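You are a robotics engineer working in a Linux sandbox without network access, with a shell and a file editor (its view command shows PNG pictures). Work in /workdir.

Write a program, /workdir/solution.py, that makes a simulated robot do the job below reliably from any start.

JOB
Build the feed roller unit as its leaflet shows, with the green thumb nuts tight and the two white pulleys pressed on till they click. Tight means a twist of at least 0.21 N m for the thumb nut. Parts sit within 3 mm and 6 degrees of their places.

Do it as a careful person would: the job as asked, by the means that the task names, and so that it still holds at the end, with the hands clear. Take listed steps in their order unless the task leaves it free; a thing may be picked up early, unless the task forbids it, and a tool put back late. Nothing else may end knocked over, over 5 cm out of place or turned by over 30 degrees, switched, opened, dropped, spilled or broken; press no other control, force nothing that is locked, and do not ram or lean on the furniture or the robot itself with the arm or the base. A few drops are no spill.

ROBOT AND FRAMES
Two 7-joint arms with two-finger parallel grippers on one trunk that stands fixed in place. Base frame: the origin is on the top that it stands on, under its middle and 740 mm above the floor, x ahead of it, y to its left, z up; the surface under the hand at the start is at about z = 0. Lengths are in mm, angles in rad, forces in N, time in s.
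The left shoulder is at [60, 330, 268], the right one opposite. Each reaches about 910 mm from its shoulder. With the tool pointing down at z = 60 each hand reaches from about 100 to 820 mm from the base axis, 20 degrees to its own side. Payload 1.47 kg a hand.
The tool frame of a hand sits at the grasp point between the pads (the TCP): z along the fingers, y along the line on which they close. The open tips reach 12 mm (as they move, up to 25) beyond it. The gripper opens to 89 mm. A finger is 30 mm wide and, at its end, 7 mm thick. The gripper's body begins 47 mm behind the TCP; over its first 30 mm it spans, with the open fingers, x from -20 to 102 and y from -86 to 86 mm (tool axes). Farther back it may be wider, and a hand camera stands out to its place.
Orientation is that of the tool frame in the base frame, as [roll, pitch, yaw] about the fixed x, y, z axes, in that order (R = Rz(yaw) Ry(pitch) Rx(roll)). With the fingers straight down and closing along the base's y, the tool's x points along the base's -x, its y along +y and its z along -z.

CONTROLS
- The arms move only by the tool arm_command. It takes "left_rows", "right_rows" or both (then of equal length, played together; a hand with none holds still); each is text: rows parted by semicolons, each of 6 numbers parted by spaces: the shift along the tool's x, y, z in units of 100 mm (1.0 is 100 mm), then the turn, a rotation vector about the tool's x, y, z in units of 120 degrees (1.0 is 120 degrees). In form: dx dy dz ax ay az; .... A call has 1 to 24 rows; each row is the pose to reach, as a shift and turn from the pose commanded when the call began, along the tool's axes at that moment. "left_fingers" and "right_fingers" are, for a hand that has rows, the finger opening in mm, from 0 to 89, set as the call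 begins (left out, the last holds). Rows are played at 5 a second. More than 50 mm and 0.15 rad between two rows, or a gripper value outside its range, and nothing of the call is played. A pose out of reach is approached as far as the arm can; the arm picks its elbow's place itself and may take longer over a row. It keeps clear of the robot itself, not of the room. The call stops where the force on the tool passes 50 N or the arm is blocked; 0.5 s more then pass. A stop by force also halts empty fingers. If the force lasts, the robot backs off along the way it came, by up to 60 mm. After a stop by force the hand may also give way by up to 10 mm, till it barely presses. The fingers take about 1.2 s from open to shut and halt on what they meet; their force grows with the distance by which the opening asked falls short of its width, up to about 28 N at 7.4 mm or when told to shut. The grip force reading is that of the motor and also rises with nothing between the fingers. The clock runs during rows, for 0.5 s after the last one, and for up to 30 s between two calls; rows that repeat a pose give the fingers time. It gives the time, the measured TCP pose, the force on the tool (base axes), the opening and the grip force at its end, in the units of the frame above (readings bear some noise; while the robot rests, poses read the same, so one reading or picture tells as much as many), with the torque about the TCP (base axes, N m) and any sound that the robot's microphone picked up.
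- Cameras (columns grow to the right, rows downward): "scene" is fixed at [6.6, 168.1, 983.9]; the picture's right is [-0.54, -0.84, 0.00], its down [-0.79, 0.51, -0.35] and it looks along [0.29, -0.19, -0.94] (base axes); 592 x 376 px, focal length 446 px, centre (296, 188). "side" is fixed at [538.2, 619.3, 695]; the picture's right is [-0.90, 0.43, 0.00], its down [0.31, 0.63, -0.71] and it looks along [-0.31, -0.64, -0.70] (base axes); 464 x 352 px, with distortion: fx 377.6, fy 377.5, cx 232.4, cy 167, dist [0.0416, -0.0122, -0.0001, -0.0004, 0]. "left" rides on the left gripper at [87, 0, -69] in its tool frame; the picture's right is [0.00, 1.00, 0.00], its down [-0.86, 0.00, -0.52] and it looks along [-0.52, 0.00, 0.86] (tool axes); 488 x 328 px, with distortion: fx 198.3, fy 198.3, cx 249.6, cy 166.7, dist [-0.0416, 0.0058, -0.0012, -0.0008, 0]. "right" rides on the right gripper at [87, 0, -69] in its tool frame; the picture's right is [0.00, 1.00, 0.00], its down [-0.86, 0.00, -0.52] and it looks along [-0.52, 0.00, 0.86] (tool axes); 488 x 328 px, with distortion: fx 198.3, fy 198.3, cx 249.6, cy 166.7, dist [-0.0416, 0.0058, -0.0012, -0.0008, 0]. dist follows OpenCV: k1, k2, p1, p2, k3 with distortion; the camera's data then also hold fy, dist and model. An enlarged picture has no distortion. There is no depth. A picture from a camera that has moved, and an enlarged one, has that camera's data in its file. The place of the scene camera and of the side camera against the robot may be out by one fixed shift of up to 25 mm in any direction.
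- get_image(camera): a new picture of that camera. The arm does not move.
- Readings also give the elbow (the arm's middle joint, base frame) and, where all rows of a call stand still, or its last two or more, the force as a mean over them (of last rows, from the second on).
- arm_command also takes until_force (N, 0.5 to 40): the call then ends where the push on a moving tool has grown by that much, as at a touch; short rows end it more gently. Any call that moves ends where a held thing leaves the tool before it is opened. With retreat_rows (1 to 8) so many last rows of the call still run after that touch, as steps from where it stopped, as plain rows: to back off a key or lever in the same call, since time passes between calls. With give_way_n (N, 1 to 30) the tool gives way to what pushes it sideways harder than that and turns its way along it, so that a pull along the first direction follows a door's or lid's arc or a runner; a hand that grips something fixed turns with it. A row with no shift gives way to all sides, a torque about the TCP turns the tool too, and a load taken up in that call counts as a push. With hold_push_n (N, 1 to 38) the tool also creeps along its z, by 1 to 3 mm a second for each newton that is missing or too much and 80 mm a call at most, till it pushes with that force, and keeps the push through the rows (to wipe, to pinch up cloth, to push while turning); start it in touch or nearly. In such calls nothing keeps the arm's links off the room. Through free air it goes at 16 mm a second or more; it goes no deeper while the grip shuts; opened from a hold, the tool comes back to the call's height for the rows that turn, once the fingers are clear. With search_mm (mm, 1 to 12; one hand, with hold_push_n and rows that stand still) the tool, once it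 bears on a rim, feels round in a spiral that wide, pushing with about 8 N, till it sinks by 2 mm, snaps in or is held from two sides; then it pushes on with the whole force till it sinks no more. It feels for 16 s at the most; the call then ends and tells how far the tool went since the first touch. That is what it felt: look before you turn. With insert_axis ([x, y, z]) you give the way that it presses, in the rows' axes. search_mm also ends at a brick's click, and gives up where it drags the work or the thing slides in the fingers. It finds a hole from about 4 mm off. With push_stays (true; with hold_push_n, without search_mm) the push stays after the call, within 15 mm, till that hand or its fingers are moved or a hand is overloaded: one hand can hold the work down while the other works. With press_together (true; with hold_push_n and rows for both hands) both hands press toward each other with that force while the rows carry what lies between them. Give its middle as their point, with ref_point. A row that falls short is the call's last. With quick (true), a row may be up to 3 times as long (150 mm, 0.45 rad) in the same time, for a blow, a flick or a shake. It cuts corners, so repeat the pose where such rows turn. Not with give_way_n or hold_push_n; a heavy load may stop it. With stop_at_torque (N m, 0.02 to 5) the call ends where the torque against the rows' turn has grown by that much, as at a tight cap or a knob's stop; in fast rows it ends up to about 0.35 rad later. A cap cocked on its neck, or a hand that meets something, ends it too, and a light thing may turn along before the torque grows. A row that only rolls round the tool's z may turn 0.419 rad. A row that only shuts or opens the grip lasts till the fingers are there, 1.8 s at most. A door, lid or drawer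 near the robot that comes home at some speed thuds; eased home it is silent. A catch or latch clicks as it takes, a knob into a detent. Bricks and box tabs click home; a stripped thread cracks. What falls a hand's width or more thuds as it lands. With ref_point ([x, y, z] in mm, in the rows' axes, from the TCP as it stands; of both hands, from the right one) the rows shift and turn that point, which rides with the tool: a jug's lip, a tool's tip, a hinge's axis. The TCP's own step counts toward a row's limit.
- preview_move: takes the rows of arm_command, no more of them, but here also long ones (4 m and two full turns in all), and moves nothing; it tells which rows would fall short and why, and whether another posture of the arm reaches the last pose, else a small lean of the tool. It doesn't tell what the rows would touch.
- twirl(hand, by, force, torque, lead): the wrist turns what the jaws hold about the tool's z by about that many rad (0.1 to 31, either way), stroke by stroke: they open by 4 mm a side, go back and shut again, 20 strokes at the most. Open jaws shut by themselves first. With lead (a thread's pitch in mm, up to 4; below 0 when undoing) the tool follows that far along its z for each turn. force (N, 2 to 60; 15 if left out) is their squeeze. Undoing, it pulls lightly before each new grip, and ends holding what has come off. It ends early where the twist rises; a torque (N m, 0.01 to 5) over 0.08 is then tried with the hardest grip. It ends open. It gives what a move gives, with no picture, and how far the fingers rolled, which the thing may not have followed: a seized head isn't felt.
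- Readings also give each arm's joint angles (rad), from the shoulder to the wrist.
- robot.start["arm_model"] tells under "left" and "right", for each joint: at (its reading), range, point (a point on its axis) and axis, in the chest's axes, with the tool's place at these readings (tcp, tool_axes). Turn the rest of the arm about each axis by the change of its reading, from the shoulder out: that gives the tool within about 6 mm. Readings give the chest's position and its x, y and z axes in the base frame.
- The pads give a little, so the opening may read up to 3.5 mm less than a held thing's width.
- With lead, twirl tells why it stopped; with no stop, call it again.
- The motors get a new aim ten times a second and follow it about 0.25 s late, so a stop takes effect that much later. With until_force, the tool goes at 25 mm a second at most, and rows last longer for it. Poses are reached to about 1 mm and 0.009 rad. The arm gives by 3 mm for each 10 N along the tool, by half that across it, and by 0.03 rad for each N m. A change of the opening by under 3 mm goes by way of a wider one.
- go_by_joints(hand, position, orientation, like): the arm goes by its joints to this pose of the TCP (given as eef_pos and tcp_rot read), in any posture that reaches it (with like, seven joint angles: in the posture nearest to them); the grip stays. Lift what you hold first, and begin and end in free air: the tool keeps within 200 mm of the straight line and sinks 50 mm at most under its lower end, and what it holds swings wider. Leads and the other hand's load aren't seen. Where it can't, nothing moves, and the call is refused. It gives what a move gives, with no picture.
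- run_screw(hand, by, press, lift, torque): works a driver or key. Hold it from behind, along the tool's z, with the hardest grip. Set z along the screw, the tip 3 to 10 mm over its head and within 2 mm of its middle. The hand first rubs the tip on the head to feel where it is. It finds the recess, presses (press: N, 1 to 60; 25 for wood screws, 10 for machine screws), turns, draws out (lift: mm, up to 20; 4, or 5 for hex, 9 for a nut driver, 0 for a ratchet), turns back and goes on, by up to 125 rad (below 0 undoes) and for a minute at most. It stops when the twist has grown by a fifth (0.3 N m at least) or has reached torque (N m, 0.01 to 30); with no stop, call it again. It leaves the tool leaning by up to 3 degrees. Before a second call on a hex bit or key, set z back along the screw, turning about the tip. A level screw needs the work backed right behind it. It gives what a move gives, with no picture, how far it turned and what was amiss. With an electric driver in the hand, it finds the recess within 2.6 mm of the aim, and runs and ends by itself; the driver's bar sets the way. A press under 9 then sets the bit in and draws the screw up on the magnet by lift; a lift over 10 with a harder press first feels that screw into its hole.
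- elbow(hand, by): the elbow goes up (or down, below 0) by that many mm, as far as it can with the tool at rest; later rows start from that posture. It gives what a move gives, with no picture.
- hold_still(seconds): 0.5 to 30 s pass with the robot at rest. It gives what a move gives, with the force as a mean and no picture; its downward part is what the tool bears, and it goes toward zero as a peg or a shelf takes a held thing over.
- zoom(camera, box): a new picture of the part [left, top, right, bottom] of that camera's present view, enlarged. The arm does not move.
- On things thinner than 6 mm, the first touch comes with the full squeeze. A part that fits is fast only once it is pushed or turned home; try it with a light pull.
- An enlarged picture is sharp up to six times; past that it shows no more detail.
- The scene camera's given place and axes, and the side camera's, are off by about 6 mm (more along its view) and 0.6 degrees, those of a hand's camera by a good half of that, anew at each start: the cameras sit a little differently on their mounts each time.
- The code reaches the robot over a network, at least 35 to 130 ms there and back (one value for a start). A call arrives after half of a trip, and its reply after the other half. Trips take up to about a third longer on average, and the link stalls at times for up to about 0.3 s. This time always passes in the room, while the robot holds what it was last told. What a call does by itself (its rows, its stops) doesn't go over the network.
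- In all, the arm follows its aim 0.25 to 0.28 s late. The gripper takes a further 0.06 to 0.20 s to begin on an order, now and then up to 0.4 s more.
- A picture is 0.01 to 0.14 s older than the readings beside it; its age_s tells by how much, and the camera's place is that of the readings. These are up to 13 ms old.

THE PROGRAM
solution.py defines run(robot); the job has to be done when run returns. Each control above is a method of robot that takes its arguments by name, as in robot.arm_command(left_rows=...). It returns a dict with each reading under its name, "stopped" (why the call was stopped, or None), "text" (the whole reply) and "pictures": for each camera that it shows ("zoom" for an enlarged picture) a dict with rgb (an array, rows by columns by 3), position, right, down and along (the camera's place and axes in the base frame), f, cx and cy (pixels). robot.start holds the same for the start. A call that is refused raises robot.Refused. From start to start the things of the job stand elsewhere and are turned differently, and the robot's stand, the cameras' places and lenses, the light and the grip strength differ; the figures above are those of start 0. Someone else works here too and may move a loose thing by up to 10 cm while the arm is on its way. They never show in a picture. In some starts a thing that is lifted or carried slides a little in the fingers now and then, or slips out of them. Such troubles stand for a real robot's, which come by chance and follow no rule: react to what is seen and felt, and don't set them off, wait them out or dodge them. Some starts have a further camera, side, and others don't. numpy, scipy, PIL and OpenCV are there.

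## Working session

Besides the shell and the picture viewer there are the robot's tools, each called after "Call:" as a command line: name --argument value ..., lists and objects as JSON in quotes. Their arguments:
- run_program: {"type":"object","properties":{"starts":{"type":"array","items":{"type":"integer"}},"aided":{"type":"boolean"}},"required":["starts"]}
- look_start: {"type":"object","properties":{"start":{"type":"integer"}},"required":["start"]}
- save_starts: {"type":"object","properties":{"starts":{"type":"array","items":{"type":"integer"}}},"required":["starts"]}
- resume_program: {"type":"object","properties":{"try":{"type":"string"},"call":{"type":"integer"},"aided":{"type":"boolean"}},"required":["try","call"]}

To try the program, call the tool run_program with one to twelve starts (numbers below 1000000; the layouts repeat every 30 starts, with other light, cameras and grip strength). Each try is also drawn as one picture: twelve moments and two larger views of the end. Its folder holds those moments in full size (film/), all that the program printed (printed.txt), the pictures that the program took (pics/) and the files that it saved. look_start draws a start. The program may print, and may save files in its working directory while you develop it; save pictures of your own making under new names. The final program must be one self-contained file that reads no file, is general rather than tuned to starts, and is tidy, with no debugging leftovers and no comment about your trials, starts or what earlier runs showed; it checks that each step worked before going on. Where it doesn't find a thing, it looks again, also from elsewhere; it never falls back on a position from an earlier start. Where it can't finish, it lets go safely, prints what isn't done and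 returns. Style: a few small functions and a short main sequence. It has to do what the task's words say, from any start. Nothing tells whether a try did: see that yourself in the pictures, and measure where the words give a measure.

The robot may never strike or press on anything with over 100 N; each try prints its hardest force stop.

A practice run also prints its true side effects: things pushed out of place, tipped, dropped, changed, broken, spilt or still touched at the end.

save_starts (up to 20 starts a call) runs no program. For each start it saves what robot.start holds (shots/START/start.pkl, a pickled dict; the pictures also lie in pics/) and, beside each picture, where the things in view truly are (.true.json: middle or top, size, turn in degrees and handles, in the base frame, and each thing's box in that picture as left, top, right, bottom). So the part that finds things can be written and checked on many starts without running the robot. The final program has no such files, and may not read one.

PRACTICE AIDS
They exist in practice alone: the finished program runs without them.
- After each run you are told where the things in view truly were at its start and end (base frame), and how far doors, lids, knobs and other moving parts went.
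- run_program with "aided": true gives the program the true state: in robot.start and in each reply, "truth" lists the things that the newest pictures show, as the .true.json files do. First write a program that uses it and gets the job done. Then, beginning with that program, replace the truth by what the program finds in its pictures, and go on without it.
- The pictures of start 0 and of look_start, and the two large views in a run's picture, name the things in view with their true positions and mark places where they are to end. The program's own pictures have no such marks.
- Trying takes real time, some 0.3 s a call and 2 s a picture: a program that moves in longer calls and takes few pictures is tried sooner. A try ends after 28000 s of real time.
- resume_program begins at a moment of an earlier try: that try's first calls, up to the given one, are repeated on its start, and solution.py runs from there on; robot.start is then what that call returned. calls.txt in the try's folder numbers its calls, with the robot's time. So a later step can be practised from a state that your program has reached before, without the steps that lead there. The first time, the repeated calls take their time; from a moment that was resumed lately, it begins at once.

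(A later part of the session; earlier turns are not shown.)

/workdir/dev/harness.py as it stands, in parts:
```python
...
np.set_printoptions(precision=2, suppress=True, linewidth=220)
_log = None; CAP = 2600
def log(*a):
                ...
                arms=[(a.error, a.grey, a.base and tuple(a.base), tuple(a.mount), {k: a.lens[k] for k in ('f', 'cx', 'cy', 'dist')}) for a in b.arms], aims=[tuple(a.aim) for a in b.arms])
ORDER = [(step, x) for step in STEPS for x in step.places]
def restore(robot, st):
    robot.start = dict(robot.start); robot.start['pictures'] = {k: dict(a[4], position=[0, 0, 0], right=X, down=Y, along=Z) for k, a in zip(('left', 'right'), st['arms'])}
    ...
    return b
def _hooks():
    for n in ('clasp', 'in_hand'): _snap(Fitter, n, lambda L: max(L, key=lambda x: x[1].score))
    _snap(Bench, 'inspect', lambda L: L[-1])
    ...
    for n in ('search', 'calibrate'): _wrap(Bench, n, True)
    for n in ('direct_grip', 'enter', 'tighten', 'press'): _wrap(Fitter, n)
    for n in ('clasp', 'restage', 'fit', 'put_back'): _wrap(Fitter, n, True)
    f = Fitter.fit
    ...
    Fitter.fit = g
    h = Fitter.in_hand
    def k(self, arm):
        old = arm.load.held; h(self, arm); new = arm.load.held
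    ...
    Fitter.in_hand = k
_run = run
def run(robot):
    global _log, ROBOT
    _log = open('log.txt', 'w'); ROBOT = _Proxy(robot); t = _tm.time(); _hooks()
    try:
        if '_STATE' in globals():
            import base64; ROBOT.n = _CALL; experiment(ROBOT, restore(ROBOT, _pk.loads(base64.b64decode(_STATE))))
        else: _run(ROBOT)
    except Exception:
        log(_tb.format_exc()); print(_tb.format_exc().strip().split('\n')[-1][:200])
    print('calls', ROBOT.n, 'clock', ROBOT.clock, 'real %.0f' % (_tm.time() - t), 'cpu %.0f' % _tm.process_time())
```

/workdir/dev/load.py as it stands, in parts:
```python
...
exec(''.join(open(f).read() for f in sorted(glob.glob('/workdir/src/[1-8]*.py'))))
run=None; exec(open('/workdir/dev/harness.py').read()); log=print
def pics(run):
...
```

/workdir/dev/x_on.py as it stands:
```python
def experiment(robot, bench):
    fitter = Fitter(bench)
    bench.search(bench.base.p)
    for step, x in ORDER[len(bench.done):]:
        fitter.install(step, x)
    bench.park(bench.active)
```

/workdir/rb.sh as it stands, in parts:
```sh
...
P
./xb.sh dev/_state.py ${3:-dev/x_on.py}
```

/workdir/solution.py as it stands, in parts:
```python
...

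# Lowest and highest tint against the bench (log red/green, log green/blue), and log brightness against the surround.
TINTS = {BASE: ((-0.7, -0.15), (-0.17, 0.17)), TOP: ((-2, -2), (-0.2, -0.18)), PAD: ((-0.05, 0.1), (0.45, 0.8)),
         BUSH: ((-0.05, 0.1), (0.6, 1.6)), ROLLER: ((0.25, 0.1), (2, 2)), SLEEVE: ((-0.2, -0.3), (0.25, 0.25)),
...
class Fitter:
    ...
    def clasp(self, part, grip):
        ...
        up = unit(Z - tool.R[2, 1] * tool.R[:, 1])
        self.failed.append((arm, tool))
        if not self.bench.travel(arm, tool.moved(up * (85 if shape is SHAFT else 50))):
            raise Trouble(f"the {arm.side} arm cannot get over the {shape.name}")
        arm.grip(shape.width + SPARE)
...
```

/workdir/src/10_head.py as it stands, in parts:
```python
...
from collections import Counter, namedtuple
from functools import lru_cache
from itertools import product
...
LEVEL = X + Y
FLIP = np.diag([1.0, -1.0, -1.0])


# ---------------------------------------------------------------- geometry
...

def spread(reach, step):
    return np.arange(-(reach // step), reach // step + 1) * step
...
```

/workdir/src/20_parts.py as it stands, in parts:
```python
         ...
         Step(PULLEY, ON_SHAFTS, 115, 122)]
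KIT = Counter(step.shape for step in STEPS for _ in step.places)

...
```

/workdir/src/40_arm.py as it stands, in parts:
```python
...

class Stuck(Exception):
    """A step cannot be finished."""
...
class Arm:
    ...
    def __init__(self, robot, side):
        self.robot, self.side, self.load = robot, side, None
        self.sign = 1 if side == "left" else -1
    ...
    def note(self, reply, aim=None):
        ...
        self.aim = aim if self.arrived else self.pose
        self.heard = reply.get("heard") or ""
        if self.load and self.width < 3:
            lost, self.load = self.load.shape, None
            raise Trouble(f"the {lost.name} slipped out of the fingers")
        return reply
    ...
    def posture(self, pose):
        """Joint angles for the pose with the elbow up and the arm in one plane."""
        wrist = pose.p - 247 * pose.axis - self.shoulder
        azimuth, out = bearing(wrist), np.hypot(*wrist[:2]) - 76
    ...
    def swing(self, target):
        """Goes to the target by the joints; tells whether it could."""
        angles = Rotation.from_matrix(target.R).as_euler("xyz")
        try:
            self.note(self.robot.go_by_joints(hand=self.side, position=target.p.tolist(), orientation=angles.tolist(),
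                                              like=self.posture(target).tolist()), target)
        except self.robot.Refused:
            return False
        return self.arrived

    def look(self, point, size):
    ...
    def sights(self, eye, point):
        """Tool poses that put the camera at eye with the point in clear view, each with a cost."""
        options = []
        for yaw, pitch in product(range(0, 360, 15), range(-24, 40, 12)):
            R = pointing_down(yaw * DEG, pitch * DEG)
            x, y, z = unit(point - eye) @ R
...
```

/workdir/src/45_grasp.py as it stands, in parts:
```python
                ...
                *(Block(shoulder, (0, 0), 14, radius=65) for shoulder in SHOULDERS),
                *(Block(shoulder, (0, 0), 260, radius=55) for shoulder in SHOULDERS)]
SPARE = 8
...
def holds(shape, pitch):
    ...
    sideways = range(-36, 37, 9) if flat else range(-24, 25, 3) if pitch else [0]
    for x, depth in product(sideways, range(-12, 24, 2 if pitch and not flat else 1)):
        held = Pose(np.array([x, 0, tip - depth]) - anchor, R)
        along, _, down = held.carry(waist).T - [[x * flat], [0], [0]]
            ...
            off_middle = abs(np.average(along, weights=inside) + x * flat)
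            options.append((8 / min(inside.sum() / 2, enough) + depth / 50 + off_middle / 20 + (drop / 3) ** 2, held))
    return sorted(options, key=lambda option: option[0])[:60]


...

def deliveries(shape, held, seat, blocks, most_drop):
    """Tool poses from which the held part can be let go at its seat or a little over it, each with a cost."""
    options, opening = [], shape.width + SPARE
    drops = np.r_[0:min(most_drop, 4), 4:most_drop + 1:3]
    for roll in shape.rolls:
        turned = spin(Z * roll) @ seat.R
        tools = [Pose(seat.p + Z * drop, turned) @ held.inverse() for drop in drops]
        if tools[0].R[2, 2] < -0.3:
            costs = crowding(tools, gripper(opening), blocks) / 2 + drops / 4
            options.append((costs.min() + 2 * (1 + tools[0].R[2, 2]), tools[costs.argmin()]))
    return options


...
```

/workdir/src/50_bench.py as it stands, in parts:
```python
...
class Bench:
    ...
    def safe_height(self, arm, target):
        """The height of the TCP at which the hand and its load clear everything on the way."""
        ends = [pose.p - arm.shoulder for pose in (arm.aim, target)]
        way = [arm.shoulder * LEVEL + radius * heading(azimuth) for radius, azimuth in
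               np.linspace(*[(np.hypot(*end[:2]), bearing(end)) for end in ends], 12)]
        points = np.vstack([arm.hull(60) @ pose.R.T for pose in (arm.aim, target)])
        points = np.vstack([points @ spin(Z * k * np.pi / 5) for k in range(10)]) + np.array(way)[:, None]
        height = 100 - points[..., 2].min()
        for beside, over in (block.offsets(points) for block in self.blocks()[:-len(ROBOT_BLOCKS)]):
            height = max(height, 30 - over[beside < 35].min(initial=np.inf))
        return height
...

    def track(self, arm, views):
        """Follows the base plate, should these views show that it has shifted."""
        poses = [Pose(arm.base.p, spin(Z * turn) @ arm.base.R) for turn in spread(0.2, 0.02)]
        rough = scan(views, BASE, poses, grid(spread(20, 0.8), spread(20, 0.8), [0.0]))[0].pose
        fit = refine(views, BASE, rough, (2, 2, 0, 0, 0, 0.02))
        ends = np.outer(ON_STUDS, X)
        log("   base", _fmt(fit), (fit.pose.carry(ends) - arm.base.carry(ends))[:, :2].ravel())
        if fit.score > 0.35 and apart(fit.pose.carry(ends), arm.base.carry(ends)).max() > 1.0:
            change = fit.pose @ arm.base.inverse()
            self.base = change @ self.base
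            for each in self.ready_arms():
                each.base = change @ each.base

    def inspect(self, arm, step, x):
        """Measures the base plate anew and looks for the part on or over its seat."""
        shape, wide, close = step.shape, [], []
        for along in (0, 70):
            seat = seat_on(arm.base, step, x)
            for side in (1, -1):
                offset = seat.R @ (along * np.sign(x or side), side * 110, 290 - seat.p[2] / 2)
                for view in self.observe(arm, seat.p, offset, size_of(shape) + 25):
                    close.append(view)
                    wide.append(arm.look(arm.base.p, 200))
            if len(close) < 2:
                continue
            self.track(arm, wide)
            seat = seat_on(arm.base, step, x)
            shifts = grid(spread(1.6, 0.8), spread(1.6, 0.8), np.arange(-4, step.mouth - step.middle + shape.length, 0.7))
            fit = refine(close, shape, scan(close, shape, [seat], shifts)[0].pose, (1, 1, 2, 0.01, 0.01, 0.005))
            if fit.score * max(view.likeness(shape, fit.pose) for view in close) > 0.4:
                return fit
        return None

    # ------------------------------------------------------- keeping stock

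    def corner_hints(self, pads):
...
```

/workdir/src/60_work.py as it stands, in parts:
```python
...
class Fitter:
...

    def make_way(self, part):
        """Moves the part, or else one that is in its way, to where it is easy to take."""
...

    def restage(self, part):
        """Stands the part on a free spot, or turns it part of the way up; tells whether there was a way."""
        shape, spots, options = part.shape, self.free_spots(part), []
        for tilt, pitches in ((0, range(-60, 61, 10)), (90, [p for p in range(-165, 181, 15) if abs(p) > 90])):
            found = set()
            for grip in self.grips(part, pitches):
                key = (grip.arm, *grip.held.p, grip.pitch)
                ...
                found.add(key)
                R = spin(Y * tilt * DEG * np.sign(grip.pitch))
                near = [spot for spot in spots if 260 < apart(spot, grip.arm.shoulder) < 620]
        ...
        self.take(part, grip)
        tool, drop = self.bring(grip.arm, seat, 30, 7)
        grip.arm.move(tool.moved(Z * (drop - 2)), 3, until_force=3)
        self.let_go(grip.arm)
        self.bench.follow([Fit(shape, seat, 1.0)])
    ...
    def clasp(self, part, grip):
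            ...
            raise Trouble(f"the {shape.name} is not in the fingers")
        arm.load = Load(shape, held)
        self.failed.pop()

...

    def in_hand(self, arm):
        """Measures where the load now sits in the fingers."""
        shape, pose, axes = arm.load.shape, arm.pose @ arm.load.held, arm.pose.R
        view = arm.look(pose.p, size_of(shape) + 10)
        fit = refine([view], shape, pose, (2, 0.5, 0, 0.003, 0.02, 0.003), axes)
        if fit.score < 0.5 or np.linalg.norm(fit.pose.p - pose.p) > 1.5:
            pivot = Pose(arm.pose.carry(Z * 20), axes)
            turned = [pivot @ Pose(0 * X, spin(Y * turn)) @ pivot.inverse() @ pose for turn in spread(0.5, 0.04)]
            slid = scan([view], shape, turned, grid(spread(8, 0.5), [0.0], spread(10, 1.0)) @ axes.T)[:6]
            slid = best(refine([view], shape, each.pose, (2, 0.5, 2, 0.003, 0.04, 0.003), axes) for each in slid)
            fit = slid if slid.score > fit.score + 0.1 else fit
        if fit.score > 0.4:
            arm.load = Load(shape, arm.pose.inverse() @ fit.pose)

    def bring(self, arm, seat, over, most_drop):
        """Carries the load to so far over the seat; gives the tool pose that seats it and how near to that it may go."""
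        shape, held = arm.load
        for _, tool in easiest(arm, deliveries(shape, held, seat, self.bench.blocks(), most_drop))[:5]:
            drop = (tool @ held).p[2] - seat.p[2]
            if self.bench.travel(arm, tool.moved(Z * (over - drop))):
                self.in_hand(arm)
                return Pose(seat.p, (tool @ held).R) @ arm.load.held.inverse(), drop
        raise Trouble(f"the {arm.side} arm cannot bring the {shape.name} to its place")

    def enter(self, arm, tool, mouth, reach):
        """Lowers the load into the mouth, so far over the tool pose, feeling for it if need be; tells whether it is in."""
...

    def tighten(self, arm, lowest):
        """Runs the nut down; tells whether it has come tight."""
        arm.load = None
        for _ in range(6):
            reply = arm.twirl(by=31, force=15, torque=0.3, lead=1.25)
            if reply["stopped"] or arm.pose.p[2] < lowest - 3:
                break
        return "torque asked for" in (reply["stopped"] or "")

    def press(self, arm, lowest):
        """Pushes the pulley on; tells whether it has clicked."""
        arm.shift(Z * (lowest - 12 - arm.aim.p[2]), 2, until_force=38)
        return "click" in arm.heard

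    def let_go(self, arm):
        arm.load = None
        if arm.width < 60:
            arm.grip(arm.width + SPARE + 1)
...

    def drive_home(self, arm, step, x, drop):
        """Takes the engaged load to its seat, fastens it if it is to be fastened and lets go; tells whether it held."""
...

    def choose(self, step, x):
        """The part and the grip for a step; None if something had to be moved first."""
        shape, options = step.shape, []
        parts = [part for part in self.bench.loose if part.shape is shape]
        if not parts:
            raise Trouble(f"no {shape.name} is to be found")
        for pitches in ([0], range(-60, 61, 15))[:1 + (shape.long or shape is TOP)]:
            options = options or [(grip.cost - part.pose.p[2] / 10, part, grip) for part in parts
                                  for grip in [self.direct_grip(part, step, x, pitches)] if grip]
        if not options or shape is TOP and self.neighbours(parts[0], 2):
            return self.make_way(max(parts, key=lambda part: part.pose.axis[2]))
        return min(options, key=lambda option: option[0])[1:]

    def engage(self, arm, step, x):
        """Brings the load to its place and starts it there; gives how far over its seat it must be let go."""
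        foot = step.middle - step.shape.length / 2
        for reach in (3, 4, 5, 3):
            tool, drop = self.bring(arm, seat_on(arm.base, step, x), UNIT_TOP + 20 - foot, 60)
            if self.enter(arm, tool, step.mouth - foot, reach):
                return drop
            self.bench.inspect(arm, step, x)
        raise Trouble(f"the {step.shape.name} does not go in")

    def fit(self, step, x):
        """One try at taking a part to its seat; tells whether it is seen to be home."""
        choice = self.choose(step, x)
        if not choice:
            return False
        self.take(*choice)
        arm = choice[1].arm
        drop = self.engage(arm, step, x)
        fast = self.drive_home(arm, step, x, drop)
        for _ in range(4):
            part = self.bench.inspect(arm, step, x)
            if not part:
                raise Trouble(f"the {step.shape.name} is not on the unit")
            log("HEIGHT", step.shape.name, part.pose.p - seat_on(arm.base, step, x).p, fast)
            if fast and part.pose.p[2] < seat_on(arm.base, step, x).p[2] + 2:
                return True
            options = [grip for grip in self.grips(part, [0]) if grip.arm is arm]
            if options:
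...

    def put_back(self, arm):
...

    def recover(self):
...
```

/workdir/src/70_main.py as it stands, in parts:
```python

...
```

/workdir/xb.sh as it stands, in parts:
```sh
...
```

View /workdir/runs/018_start3/film.png

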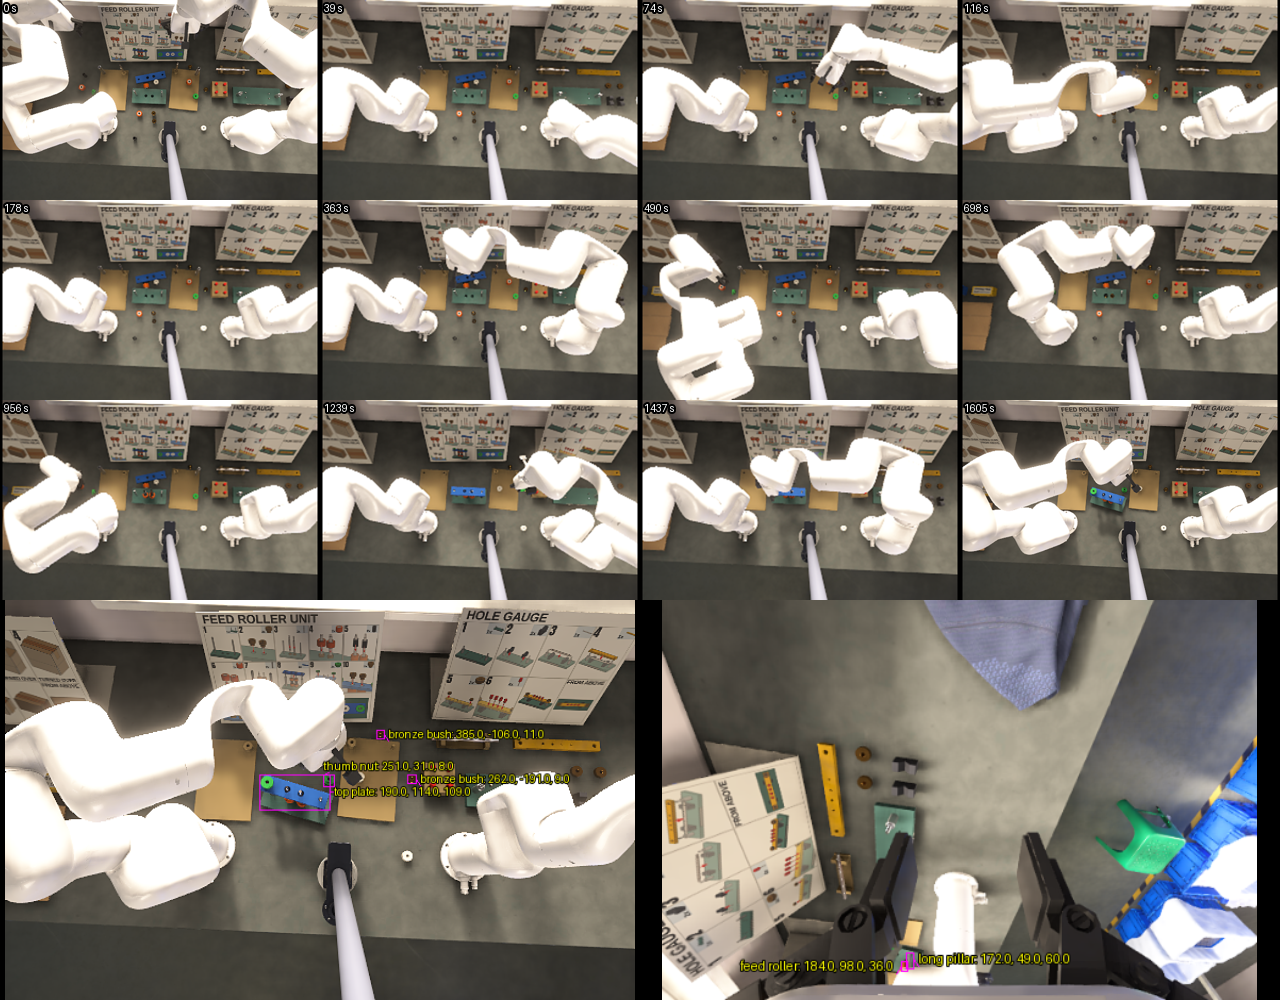

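```bash
cd /workdir; cp -r src dev/src_v1; python3 - <<'P'
import re,glob
def sub(f,a,b,n=1):
    f=glob.glob('src/'+f+'*')[0]; s=open(f).read(); assert s.count(a)>=1,(f,a); open(f,'w').write(s.replace(a,b))
# ---- head
sub('10','''def spread(''','''def more_upright(pose, most):
    """The tool's pose, turned about the wrist till it leans by no more than most, at the same height."""
    R = spin(unit(np.cross(Z, pose.axis)) * max(0, tilt_of(-pose.axis) - most)) @ pose.R
    return Pose(pose.p + WRIST * (R[:, 2] - pose.axis) * LEVEL, R)


def spread(''')
sub('10','''FLIP = np.diag([1.0, -1.0, -1.0])
''','''FLIP = np.diag([1.0, -1.0, -1.0])
WRIST = 247.0
''')
sub('20','KIT = Counter(step.shape for step in STEPS for _ in step.places)','ORDER = [(step, x) for step in STEPS for x in step.places]\nKIT = Counter(step.shape for step, _ in ORDER)')
# ---- arm
sub('40','247 * pose.axis','WRIST * pose.axis')
sub('40','self.robot, self.side, self.load = robot, side, None','self.robot, self.side, self.load, self.heard = robot, side, None, ""')
sub('40','self.heard = reply.get("heard") or ""','self.heard += reply.get("heard") or ""')
sub('40','''        """Goes to the target by the joints; tells whether it could."""
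        angles = Rotation.from_matrix(target.R).as_euler("xyz")
        try:
            self.note(self.robot.go_by_joints(hand=self.side, position=target.p.tolist(), orientation=angles.tolist(),
                                              like=self.posture(target).tolist()), target)
        except self.robot.Refused:
            return False
        return self.arrived
''','''        """Goes to the target by the joints, with the tool hanging nearly straight; tells whether it could."""
        if tilt_of(-self.aim.axis) > 0.45:
            self.move(more_upright(self.aim, 0.4))
        goal = more_upright(target, 0.4) if tilt_of(-target.axis) > 0.45 else target
        angles = Rotation.from_matrix(goal.R).as_euler("xyz")
        try:
            self.note(self.robot.go_by_joints(hand=self.side, position=goal.p.tolist(), orientation=angles.tolist(),
                                              like=self.posture(goal).tolist()), goal)
        except self.robot.Refused:
            return False
        return self.arrived and (goal is target or self.move(target))
''')
# ---- grasp
sub('45','260, radius=55)','260, radius=62)')
sub('45','''    for x, depth in product(sideways, range(-12, 24, 2 if pitch and not flat else 1)):
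''','''    for depth, x in product(range(-12, 24, 2 if pitch and not flat else 1), sideways):
''')
sub('45','''            options.append((8 / min(inside.sum() / 2, enough) + depth / 50 + off_middle / 20 + (drop / 3) ** 2, held))
    return sorted(options, key=lambda option: option[0])[:60]
''','''            cost = 8 / min(inside.sum() / 2, enough) + depth / 50 + off_middle / 20 + (drop / 3) ** 2
            options.setdefault(depth, []).append((cost, held))
    return [option for row in options.values() for option in sorted(row, key=lambda option: option[0])[:9 if flat else 4]]
''')
sub('45','''    options = []
    flat = isinstance(shape, Plate)
''','''    options, flat = {}, isinstance(shape, Plate)
''')
sub('45','''def deliveries(shape, held, seat, blocks, most_drop):
    """Tool poses from which the held part can be let go at its seat or a little over it, each with a cost."""
    options, opening = [], shape.width + SPARE
    drops = np.r_[0:min(most_drop, 4), 4:most_drop + 1:3]
    for roll in shape.rolls:
        turned = spin(Z * roll) @ seat.R
        tools = [Pose(seat.p + Z * drop, turned) @ held.inverse() for drop in drops]
        if tools[0].R[2, 2] < -0.3:
            costs = crowding(tools, gripper(opening), blocks) / 2 + drops / 4
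            options.append((costs.min() + 2 * (1 + tools[0].R[2, 2]), tools[costs.argmin()]))
    return options
''','''def release(shape, tool, blocks, most_drop):
    """The best pose, at the tool pose or straight over it, in which to open the fingers, with its cost."""
    drops = np.r_[0:min(most_drop, 4), 4:most_drop + 1:3]
    costs = crowding([tool.moved(Z * drop) for drop in drops], gripper(shape.width + SPARE), blocks) / 2 + drops / 4
    return costs.min() + 2 * (1 + tool.R[2, 2]), tool.moved(Z * drops[costs.argmin()])


def deliveries(shape, held, seat, blocks, most_drop):
    """Tool poses from which the held part can be let go at its seat or a little over it, each with a cost."""
    tools = [Pose(seat.p, spin(Z * roll) @ seat.R) @ held.inverse() for roll in shape.rolls]
    return [release(shape, tool, blocks, most_drop) for tool in tools if tool.R[2, 2] < -0.3]
''')
# ---- bench
sub('50','height = max(height, 30 - over[beside < 35].min(initial=np.inf))','height = max(height, 50 - over[beside < 45].min(initial=np.inf))')
sub('50','''        points = np.vstack([arm.hull(60) @ pose.R.T for pose in (arm.aim, target)])
''','''        points = np.vstack([arm.hull(60) @ more_upright(pose, lean).R.T for pose in (arm.aim, target) for lean in (0, 2)])
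''')
sub('50','''        ends = [pose.p - arm.shoulder for pose in (arm.aim, target)]
        way = [arm.shoulder * LEVEL + radius * heading(azimuth) for radius, azimuth in
               np.linspace(*[(np.hypot(*end[:2]), bearing(end)) for end in ends], 12)]
''','''        ends = [more_upright(pose, 0.4).p - arm.shoulder for pose in (arm.aim, target)]
        way = [arm.shoulder * LEVEL + radius * heading(azimuth) for radius, azimuth in
               np.linspace(*[(np.hypot(*end[:2]), bearing(end)) for end in ends], 12)]
        way += [arm.aim.p * LEVEL, target.p * LEVEL]
''')
s=open(glob.glob('src/50*')[0]).read()
a=s.index('    def track('); b=s.index('    # ------------------------------------------------------- keeping stock')
s=s[:a]+'''    def track(self, arm, views):
        """Follows the base plate, should these views show that it has shifted; gives how far."""
        for reach, turns in ((20, spread(0.2, 0.02)), (110, spread(0.8, 0.02))):
            poses = [Pose(arm.base.p, spin(Z * turn) @ arm.base.R) for turn in turns]
            rough = scan(views, BASE, poses, grid(spread(reach, 0.8), spread(reach, 0.8), [0.0]))[0].pose
            fit = refine(views, BASE, rough, (2, 2, 0, 0, 0, 0.02))
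            shift = apart(fit.pose.carry(BASE.corners), arm.base.carry(BASE.corners)).max()
            if fit.score > 0.3:
                change = fit.pose @ arm.base.inverse()
                for each in self.ready_arms() if shift > 1.0 else ():
                    self.base = each.base = change @ each.base
                return shift
        return 0.0

    def inspect(self, arm, step, x):
        """Measures the base plate anew and looks for the part on or over its seat."""
        shape, wide, close = step.shape, [], []
        for along in (0, 70, -50):
            seat = seat_on(arm.base, step, x)
            for side in (1, -1):
                offset = seat.R @ (along * np.sign(x or side), side * 110, 290 - seat.p[2] / 2)
                for view in self.observe(arm, seat.p, offset, size_of(shape) + 25):
                    close.append(view)
                    wide.append(arm.look(arm.base.p, 200))
            if len(close) > 1 and self.track(arm, wide) > 12:
                wide, close = [], []
            if len(close) > 1:
                shifts = grid(spread(1.6, 0.8), spread(1.6, 0.8), np.arange(-4, step.mouth - step.middle + shape.length, 0.7))
                rough = scan(close, shape, [seat_on(arm.base, step, x)], shifts)[0].pose
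                fit = refine(close, shape, rough, (1, 1, 2, 0.01, 0.01, 0.005))
                if fit.score > 0.42:
                    return fit
        return None

'''+s[b:]
open(glob.glob('src/50*')[0],'w').write(s)
P
grep -h "base plate \[" runs/018_start*/log.txt | sed 's/.* s\(0\.[0-9]*\).*/\1/' | sort | uniq -c | tr '\n' ' '; echo; grep -h "fits inspect" runs/018_start*/log.txt | awk '{print $3, $NF}' | sort | awk '{a[$1]=a[$1]" "substr($2,3)} END{for(k in a) print k, a[k]}'
```

```text
      1 0.21       1 0.22       2 0.41       3 0.42       3 0.43       1 0.44       3 0.45       1 0.46       3 0.47       4 0.48       4 0.49       3 0.50       1 0.51       1 0.53       4 0.55       2 0.56       2 0.57       4 0.58       1 0.59       6 0.60       6 0.61       5 0.62       5 0.63       4 0.64       4 0.65       6 0.66       6 0.67       6 0.68       2 0.69       1 0.71       2 0.72       1 0.73       1 0.74       1 0.79       1 0.80 
pillar  .58 .59 .62 .63 .63 .64 .64 .69 .70 .73 .74
shaft  .17 .58 .59 .59 .60 .62 .62 .63 .64 .65 .65 .66 .68
nut  .21 .23 .66 .71 .73 .74 .75 .75 .76 .76 .76 .77
plate  .65 .70 .71 .71 .71
pulley  .69 .77 .79 .80
bush  .78 .79 .79 .79 .79 .80 .81 .81 .82 .83 .83 .84 .91 .93
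roller  .59 .67 .69 .70 .71 .71 .72 .72 .73 .73 .73 .74 .75 .75 .75 .75 .75 .76 .76 .76 .76 .76 .78 .78
sleeve  .57 .57 .61 .67 .67 .69 .69 .70 .70 .71 .73 .75
```

```bash
cd /workdir; python3 - <<'P'
import re,glob
def sub(f,a,b,n=1):
    f=glob.glob('src/'+f+'*')[0]; s=open(f).read(); assert s.count(a)>=1,(f,a); open(f,'w').write(s.replace(a,b))
def cut(f,a,b,new):
    f=glob.glob('src/'+f+'*')[0]; s=open(f).read(); i=s.index(a); j=s.index(b,i) if b else len(s); open(f,'w').write(s[:i]+new+s[j:])
sub('50','if fit.score > 0.3:\n                change','if fit.score > 0.35:\n                change')
sub('40','''class Stuck(''','''class Slip(Trouble):
    """The load has left the fingers."""


class Stuck(''')
sub('40','raise Trouble(f"the {lost.name} slipped','raise Slip(f"the {lost.name} slipped')
sub('60','''        for tilt, pitches in ((0, range(-60, 61, 10)), (90, [p for p in range(-165, 181, 15) if abs(p) > 90])):
            found = set()
            for grip in self.grips(part, pitches):''','''        for tilt, pitches in ((0, range(0, 61, 10)), (90, range(75, 151, 15)), (180, (150, 165, 180))):
            found = set()
            for grip in self.grips(part, {sign * pitch for pitch in pitches for sign in (-1, 1)}):''')
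sub('60','R = spin(Y * tilt * DEG * np.sign(grip.pitch))','R = spin(-Y * tilt * DEG * np.sign(grip.pitch))')
sub('60','''        tool, drop = self.bring(grip.arm, seat, 30, 7)
        grip.arm.move(tool.moved(Z * (drop - 2)), 3, until_force=3)
''','''        _, lowest = release(shape, self.bring(grip.arm, seat, 30, 7), self.bench.blocks(), 7)
        grip.arm.move(lowest.moved(-2 * Z), 3, until_force=3)
''')
sub('60','''        arm.load = Load(shape, held)
        self.failed.pop()''','''        arm.load, arm.heard = Load(shape, held), ""
        self.failed.pop()''')
cut('60','    def in_hand(','    def enter(','''    def in_hand(self, arm):
        """Measures where the load now sits in the fingers: it may have shifted across them or slid along them."""
        shape, pose, axes = arm.load.shape, arm.pose @ arm.load.held, arm.pose.R
        view = arm.look(pose.p, size_of(shape) + 10)
        fit = refine([view], shape, pose, (2, 0.5, 0, 0.003, 0.02, 0.003), axes)
        if fit.score < 0.5 or np.linalg.norm(fit.pose.p - pose.p) > 2.5:
            pivot = Pose(arm.pose.carry(Z * 20), axes)
            turned = [pivot @ Pose(0 * X, spin(Y * turn)) @ pivot.inverse() @ pose for turn in spread(0.5, 0.04)]
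            slid = best(refine([view], shape, rough.pose, (*give, 0.003, 0.04, 0.003), axes)
                        for way, give in ((0, (2, 0.5, 0)), (2, (0.1, 0.5, 2)))
                        for rough in scan([view], shape, turned, np.outer(spread(10, 0.5), axes[:, way]))[:4])
            fit = slid if slid.score > fit.score + 0.08 else fit
        if fit.score > 0.4:
            arm.load = Load(shape, arm.pose.inverse() @ fit.pose)

    def bring(self, arm, seat, over, most_drop):
        """Carries the load to so far over the seat; gives the tool pose that seats it."""
        shape, held = arm.load
        for _, tool in easiest(arm, deliveries(shape, held, seat, self.bench.blocks(), most_drop))[:5]:
            if self.bench.travel(arm, tool.moved(Z * (seat.p[2] + over - (tool @ held).p[2]))):
                self.in_hand(arm)
                return Pose(seat.p, (tool @ held).R) @ arm.load.held.inverse()
        raise Trouble(f"the {arm.side} arm cannot bring the {shape.name} to its place")

''')
cut('60','    def tighten(','    def let_go(','''    def tighten(self, arm, lowest):
        """Runs the nut down; tells whether it has come tight."""
        arm.load = None
        for _ in range(6):
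            stopped = arm.twirl(by=31, force=15, torque=0.28, lead=1.25)["stopped"]
            if stopped or arm.pose.p[2] < lowest - 3:
                break
            if arm.pose.p[2] > lowest + 4:
                arm.shift(Z * (lowest + 3 - arm.aim.p[2]))
        return "torque asked for" in (stopped or "")

    def press(self, arm, lowest):
        """Pushes the pulley on; tells whether it has clicked."""
        arm.shift(Z * (lowest - 12 - arm.aim.p[2]), 2, until_force=36)
        return "snap" in arm.heard or "click" in arm.heard

''')
cut('60','    def drive_home(','    def choose(','''    def drive_home(self, arm, step, x):
        """Takes the engaged load toward its seat and lets go; tells whether it felt fast, if it is to be fastened."""
        seated = arm.pose.moved(Z * (seat_on(arm.base, step, x).p - (arm.pose @ arm.load.held).p))
        if step.shape in FASTENERS:
            fast = (self.tighten if step.shape is NUT else self.press)(arm, seated.p[2])
        else:
            fast = False
            self.slide(arm, release(step.shape, seated, self.bench.blocks(), 60)[1].p[2])
        self.let_go(arm)
        return fast

''')
sub('20','ORDER = ','FASTENERS = (NUT, PULLEY)\nORDER = ')
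cut('60','    def choose(','    def put_back(','''    def choose(self, step, x):
        """The part and the grip for a step; None if something had to be moved first."""
        shape, options = step.shape, []
        for _ in range(2):
            parts = [part for part in self.bench.loose if part.shape is shape]
            if parts:
                break
            self.bench.search(self.bench.base.p)
        parts = [part for part in self.bench.loose if part.shape is shape]
        if not parts:
            raise Stuck(f"no {shape.name} is to be found")
        for pitches in ([0], range(-60, 61, 15))[:1 + (shape.long or shape is TOP)]:
            options = options or [(grip.cost - part.pose.p[2] / 10, part, grip) for part in parts
                                  for grip in [self.direct_grip(part, step, x, pitches)] if grip]
        if not options or shape is TOP and self.neighbours(parts[0], 2):
            return self.make_way(sorted(parts, key=lambda part: -part.pose.axis[2]))
        return min(options, key=lambda option: option[0])[1:]

    def engage(self, arm, step, x):
        """Brings the load to its place and starts it there."""
        foot = step.middle - step.shape.length / 2
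        for reach in (3, 4, 5, 3):
            tool = self.bring(arm, seat_on(arm.base, step, x), UNIT_TOP + 20 - foot, 60)
            if self.enter(arm, tool, step.mouth - foot, reach):
                return
            self.bench.inspect(arm, step, x)
        raise Trouble(f"the {step.shape.name} does not go in")

    def secure(self, arm, step, x, fast):
        """Sees that the part is on the unit, and takes hold of it again till it is home."""
        for _ in range(5):
            part = self.bench.inspect(arm, step, x)
            if not part:
                raise Trouble(f"the {step.shape.name} is not on the unit")
            if (fast or step.shape not in FASTENERS) and part.pose.p[2] < seat_on(arm.base, step, x).p[2] + 2.5:
                return
            options = sorted(self.grips(part, [0]), key=lambda grip: apart(grip.arm.shoulder, part.pose.p) + 50 * grip.cost)
            with suppress(Trouble, IndexError):
                arm = options[0].arm
                self.clasp(part, options[0])
                fast = self.drive_home(arm, step, x)
        raise Stuck(f"the {step.shape.name} does not go home")

    def fit(self, step, x):
        """One try at taking a part to its seat; tells whether it is home."""
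        choice = self.choose(step, x)
        if not choice:
            return False
        self.take(*choice)
        arm, fast = choice[1].arm, False
        try:
            self.engage(arm, step, x)
            fast = self.drive_home(arm, step, x)
        except Slip as slip:
            print(slip)
            self.let_go(arm)
        self.secure(arm, step, x, fast)
        return True

''')
cut('60','    def make_way(','    def restage(','''    def make_way(self, parts):
        """Moves one of the parts, or else one that is in their way, to where it is easy to take."""
        movable = [part for part in parts if part.shape not in (TOP, SHAFT)]
        if not any(map(self.restage, movable + [other for part in parts for other in self.neighbours(part, 40)])):
            self.bench.loose = [part for part in self.bench.loose if part.shape is not parts[0].shape]
            raise Trouble(f"there is no way to take the {parts[0].shape.name}")

''')
cut('60','    def recover(',None,'''    def free_hand(self):
        arm = self.bench.active
        if arm and arm.load:
            self.put_back(arm)
        elif arm and arm.pose.p[2] < 200:
            self.let_go(arm)

    def install(self, step, x):
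        """Tries till the part is home; after any trouble it frees the hand and looks for what has gone astray."""
        astray = False
        for _ in range(10):
            try:
                if astray:
                    self.free_hand()
                    self.bench.search(self.origin.pose.p if self.origin else self.bench.base.p)
                if self.fit(step, x):
                    return self.bench.done.append((step, x))
                astray = False
            except Trouble as trouble:
                print(trouble)
                astray = True
        raise Stuck(f"the {step.shape.name} could not be fitted")

    def withdraw(self):
        """Lets go of any load on the bench and takes the hands clear."""
        with suppress(Trouble):
            self.free_hand()
        with suppress(Trouble):
            self.bench.park(self.bench.active or self.bench.arms[0])
''')
sub('10','from functools','from contextlib import suppress\nfrom functools')
sub('50','''    def track(''','''    def take_stock(self):
        """Surveys the bench, from other places too if need be."""
        for offset in (0 * X, 110 * Y, -110 * X):
            try:
                for arm in self.arms:
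                    self.park(arm)
                self.survey(offset)
                return self.search(self.base.p)
            except Trouble as trouble:
                print(trouble)
        raise Stuck("the bench could not be surveyed")

    def track(''')
open('src/70_main.py','w').write('''

def run(robot):
    bench = Bench(robot)
    fitter = Fitter(bench)
    try:
        bench.take_stock()
        for step, x in ORDER:
            fitter.install(step, x)
    except Stuck as reason:
        print(f"Given up: {reason}. Not fitted:", ", ".join(step.shape.name for step, _ in ORDER[len(bench.done):]))
    fitter.withdraw()
''')
s=open('dev/harness.py').read()
s=s.replace('ORDER = [(step, x) for step in STEPS for x in step.places]\n','')
s=s.replace("    h = Fitter.in_hand\n","""    tr = Bench.track
    def tk(self, arm, views):
        n = len(_LAST); r = tr(self, arm, views); log('   base', _fmt(_LAST[-1][1]), 'shift %.1f' % r); return r
    Bench.track = tk
    ins = Bench.inspect
    def ik(self, arm, step, x):
        r = ins(self, arm, step, x)
        if r: log('HEIGHT', step.shape.name, r.pose.p - seat_on(arm.base, step, x).p)
        return r
    Bench.inspect = ik
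    h = Fitter.in_hand
""")
s=s.replace("_run = run\n","""_print = print; _SAID = Counter()
def print(*a, **k):
    if 'file' in k: return _print(*a, **k)
    t = ' '.join(map(str, a)); _SAID[t] += 1
    if _log: _print('SAID', t, file=_log)
    if _SAID[t] == 1: _print(t[:110])
_run = run
""")
s=s.replace("print('calls', ROBOT.n,","print('done', len(BENCH[-1].done) if BENCH else 0, 'calls', ROBOT.n,")
s=s.replace("def _hooks():\n","BENCH = []\ndef _hooks():\n    bi = Bench.__init__\n    Bench.__init__ = lambda self, r: (bi(self, r), BENCH.append(self))[0]\n")
s=s.replace("CAP = 2600","CAP = 4500")
open('dev/harness.py','w').write(s)
s=open('dev/load.py').read().replace("log=print","print=_print; log=print"); open('dev/load.py','w').write(s)
open('dev/x_on.py','w').write('''def experiment(robot, bench):
    fitter = Fitter(bench)
    bench.search(bench.base.p)
    try:
        for step, x in ORDER[len(bench.done):]:
            fitter.install(step, x)
    except Stuck as reason: print('given up', reason)
    fitter.withdraw()
''')
P
./xb.sh; cd dev; python3 - <<'P'
from st import *
for r in ('018_start0','018_start3','018_start24'):
    b=state(r); F=Fitter(b); step,x=ORDER[len(b.done)]
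    def take(part,grip): print('   take',fmt(grip)); raise Trouble()
    F.take=take
    for part in b.loose:
        if part.shape is step.shape:
            t=time.time(); print(fmt(part), fmt(F.direct_grip(part,step,x,range(-60,61,15))),'%.1f'%(time.time()-t)); t=time.time()
            try: print(F.restage(part))
            except Trouble: pass
            print('%.1f'%(time.time()-t))
P
```

```text
pillar [ 276.1 -134.3   16.1] t91/145 s0.73 grip 8.0 right pitch -60 tool [ 315.4 -161.6   39. ] tilt 29 yaw -35 held [-30.7   0.   43.3] 2.5
   take grip 6.5 right pitch -60 tool [ 315.4 -161.6   39. ] tilt 29 yaw -35 held [-30.7   0.   43.3]
1.7
nut [251.   29.4   7.4] t180/-37 s0.65 None 0.0
False
2.4
nut [-83.7 -97.3  14. ] t91/-75 s0.62 None 0.0
   take grip 1.4 left pitch -90 tool [ -82.9 -100.4   34.9] tilt 1 yaw -75 held [-3.   0.  20.9]
2.1
```

```bash
cd /workdir; cat > dev/ed.py <<'P'
import re,glob
def sub(f,a,b):
    f=glob.glob('/workdir/src/'+f+'*')[0]; s=open(f).read(); assert s.count(a)>=1,(f,a); open(f,'w').write(s.replace(a,b))
def cut(f,a,b,new):
    f=glob.glob('/workdir/src/'+f+'*')[0]; s=open(f).read(); i=s.index(a); j=s.index(b,i) if b else len(s); open(f,'w').write(s[:i]+new+s[j:])
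P
PYTHONPATH=dev python3 - <<'P'
from ed import *
sub('40','self.load, self.heard = robot','self.load, self.signs = robot')
sub('40','''        self.heard += reply.get("heard") or ""
        if self.load and self.width < 3:''','''        self.signs += f"{reply.get('heard')} {reply['stopped']} "
        if self.load and (self.width < 0.62 * self.load.shape.width or "left the tool" in self.signs):''')
sub('40',"{reply['stopped']}","{reply.get('stopped')}")
sub('20','FASTENERS = (NUT, PULLEY)\n','')
sub('20','''
# Lowest and highest tint''','''
# What the robot reports when a part has come fast.
FAST = {NUT: "torque asked for", PULLEY: "snap"}

# Lowest and highest tint''')
sub('60','arm.load, arm.heard = Load(shape, held), ""','arm.load = Load(shape, held)')
sub('60','''        self.failed.append((arm, tool))
''','''        self.failed.append((arm, tool))
        arm.signs = ""
''')
cut('60','    def tighten(','    def let_go(','''    def tighten(self, arm, lowest):
        """Runs the nut down till the twist rises; the tool keeps level with it."""
        arm.load = None
        for _ in range(6):
            if arm.twirl(by=31, force=15, torque=0.28, lead=1.25)["stopped"] or arm.pose.p[2] < lowest - 3:
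                return
            if arm.pose.p[2] > lowest + 4:
                arm.shift(Z * (lowest + 3 - arm.aim.p[2]))

''')
cut('60','    def drive_home(','    def choose(','''    def drive_home(self, arm, step, x):
        """Screws, presses or slides the engaged load to its seat and lets go."""
        seated = arm.pose.moved(Z * (seat_on(arm.base, step, x).p - (arm.pose @ arm.load.held).p))
        if step.shape is NUT:
            self.tighten(arm, seated.p[2])
        elif step.shape is PULLEY:
            arm.shift(Z * (seated.p[2] - 12 - arm.aim.p[2]), 2, until_force=36)
        else:
            self.slide(arm, release(step.shape, seated, self.bench.blocks(), 60)[1].p[2])
        self.let_go(arm)

''')
cut('60','    def secure(','    def put_back(','''    def redo(self, part, step, x):
        """Takes hold of a part that is on the unit but not home, by the nearer arm, and drives it on."""
        options = self.grips(part, [0])
        if options:
            grip = min(options, key=lambda grip: apart(grip.arm.shoulder, part.pose.p) / 50 + grip.cost)
            try:
                self.clasp(part, grip)
                self.drive_home(grip.arm, step, x)
            except Trouble as trouble:
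                print(trouble)
                self.let_go(grip.arm)

    def secure(self, step, x):
        """Sees that the part is on the unit, and works on it till it is home and fast."""
        for _ in range(5):
            arm = self.bench.active
            part = self.bench.inspect(arm, step, x)
            if not part:
                raise Trouble(f"the {step.shape.name} is not on the unit")
            if FAST.get(step.shape, "") in arm.signs and part.pose.p[2] < seat_on(arm.base, step, x).p[2] + 2.5:
                return
            self.redo(part, step, x)
        raise Stuck(f"the {step.shape.name} does not go home")

    def fit(self, step, x):
        """One try at taking a part to its seat; tells whether it is home."""
        choice = self.choose(step, x)
        if not choice:
            return False
        self.take(*choice)
        arm = choice[1].arm
        try:
            self.engage(arm, step, x)
            self.drive_home(arm, step, x)
        except Slip as slip:
            print(slip)
            self.let_go(arm)
        self.secure(step, x)
        return True

''')
s=open('dev/harness.py').read().replace("('direct_grip', 'enter', 'tighten', 'press')","('direct_grip', 'enter')").replace("('clasp', 'restage', 'fit', 'put_back')","('clasp', 'restage', 'fit', 'put_back', 'redo')")
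open('dev/harness.py','w').write(s)
P
cat > dev/sum.sh <<'P'
#!/bin/bash
# dev/sum.sh run_dir [all]: compact account of a try
pat='^(>> (restage|put_back|redo)|== enter.*False|SAID|Traceback|[A-Za-z_.<>]*(Error|Stuck|Trouble))'
[ -n "$2" ] && pat='^(>> (clasp|restage|put_back|redo)|== (enter|examine)|SAID|   (held|base|fits inspect)|HEIGHT|Traceback|[A-Za-z_.<>]*(Error|Stuck|Trouble))'
awk '/^  #/{n=$1} /^>> fit/{f=1} f||/SAID/{print $0, n}' $1/log.txt | grep -E "$pat" | sed 's/ ax\[[^]]*\]//g; s/  */ /g; s/ cpu[0-9]* #[0-9]*//; s/\[ /[/g; s/ \]/]/g' | cut -c1-170
P
./xb.sh; python3 -m pyflakes solution.py 2>/dev/null | head
```

```text
(no output)
```

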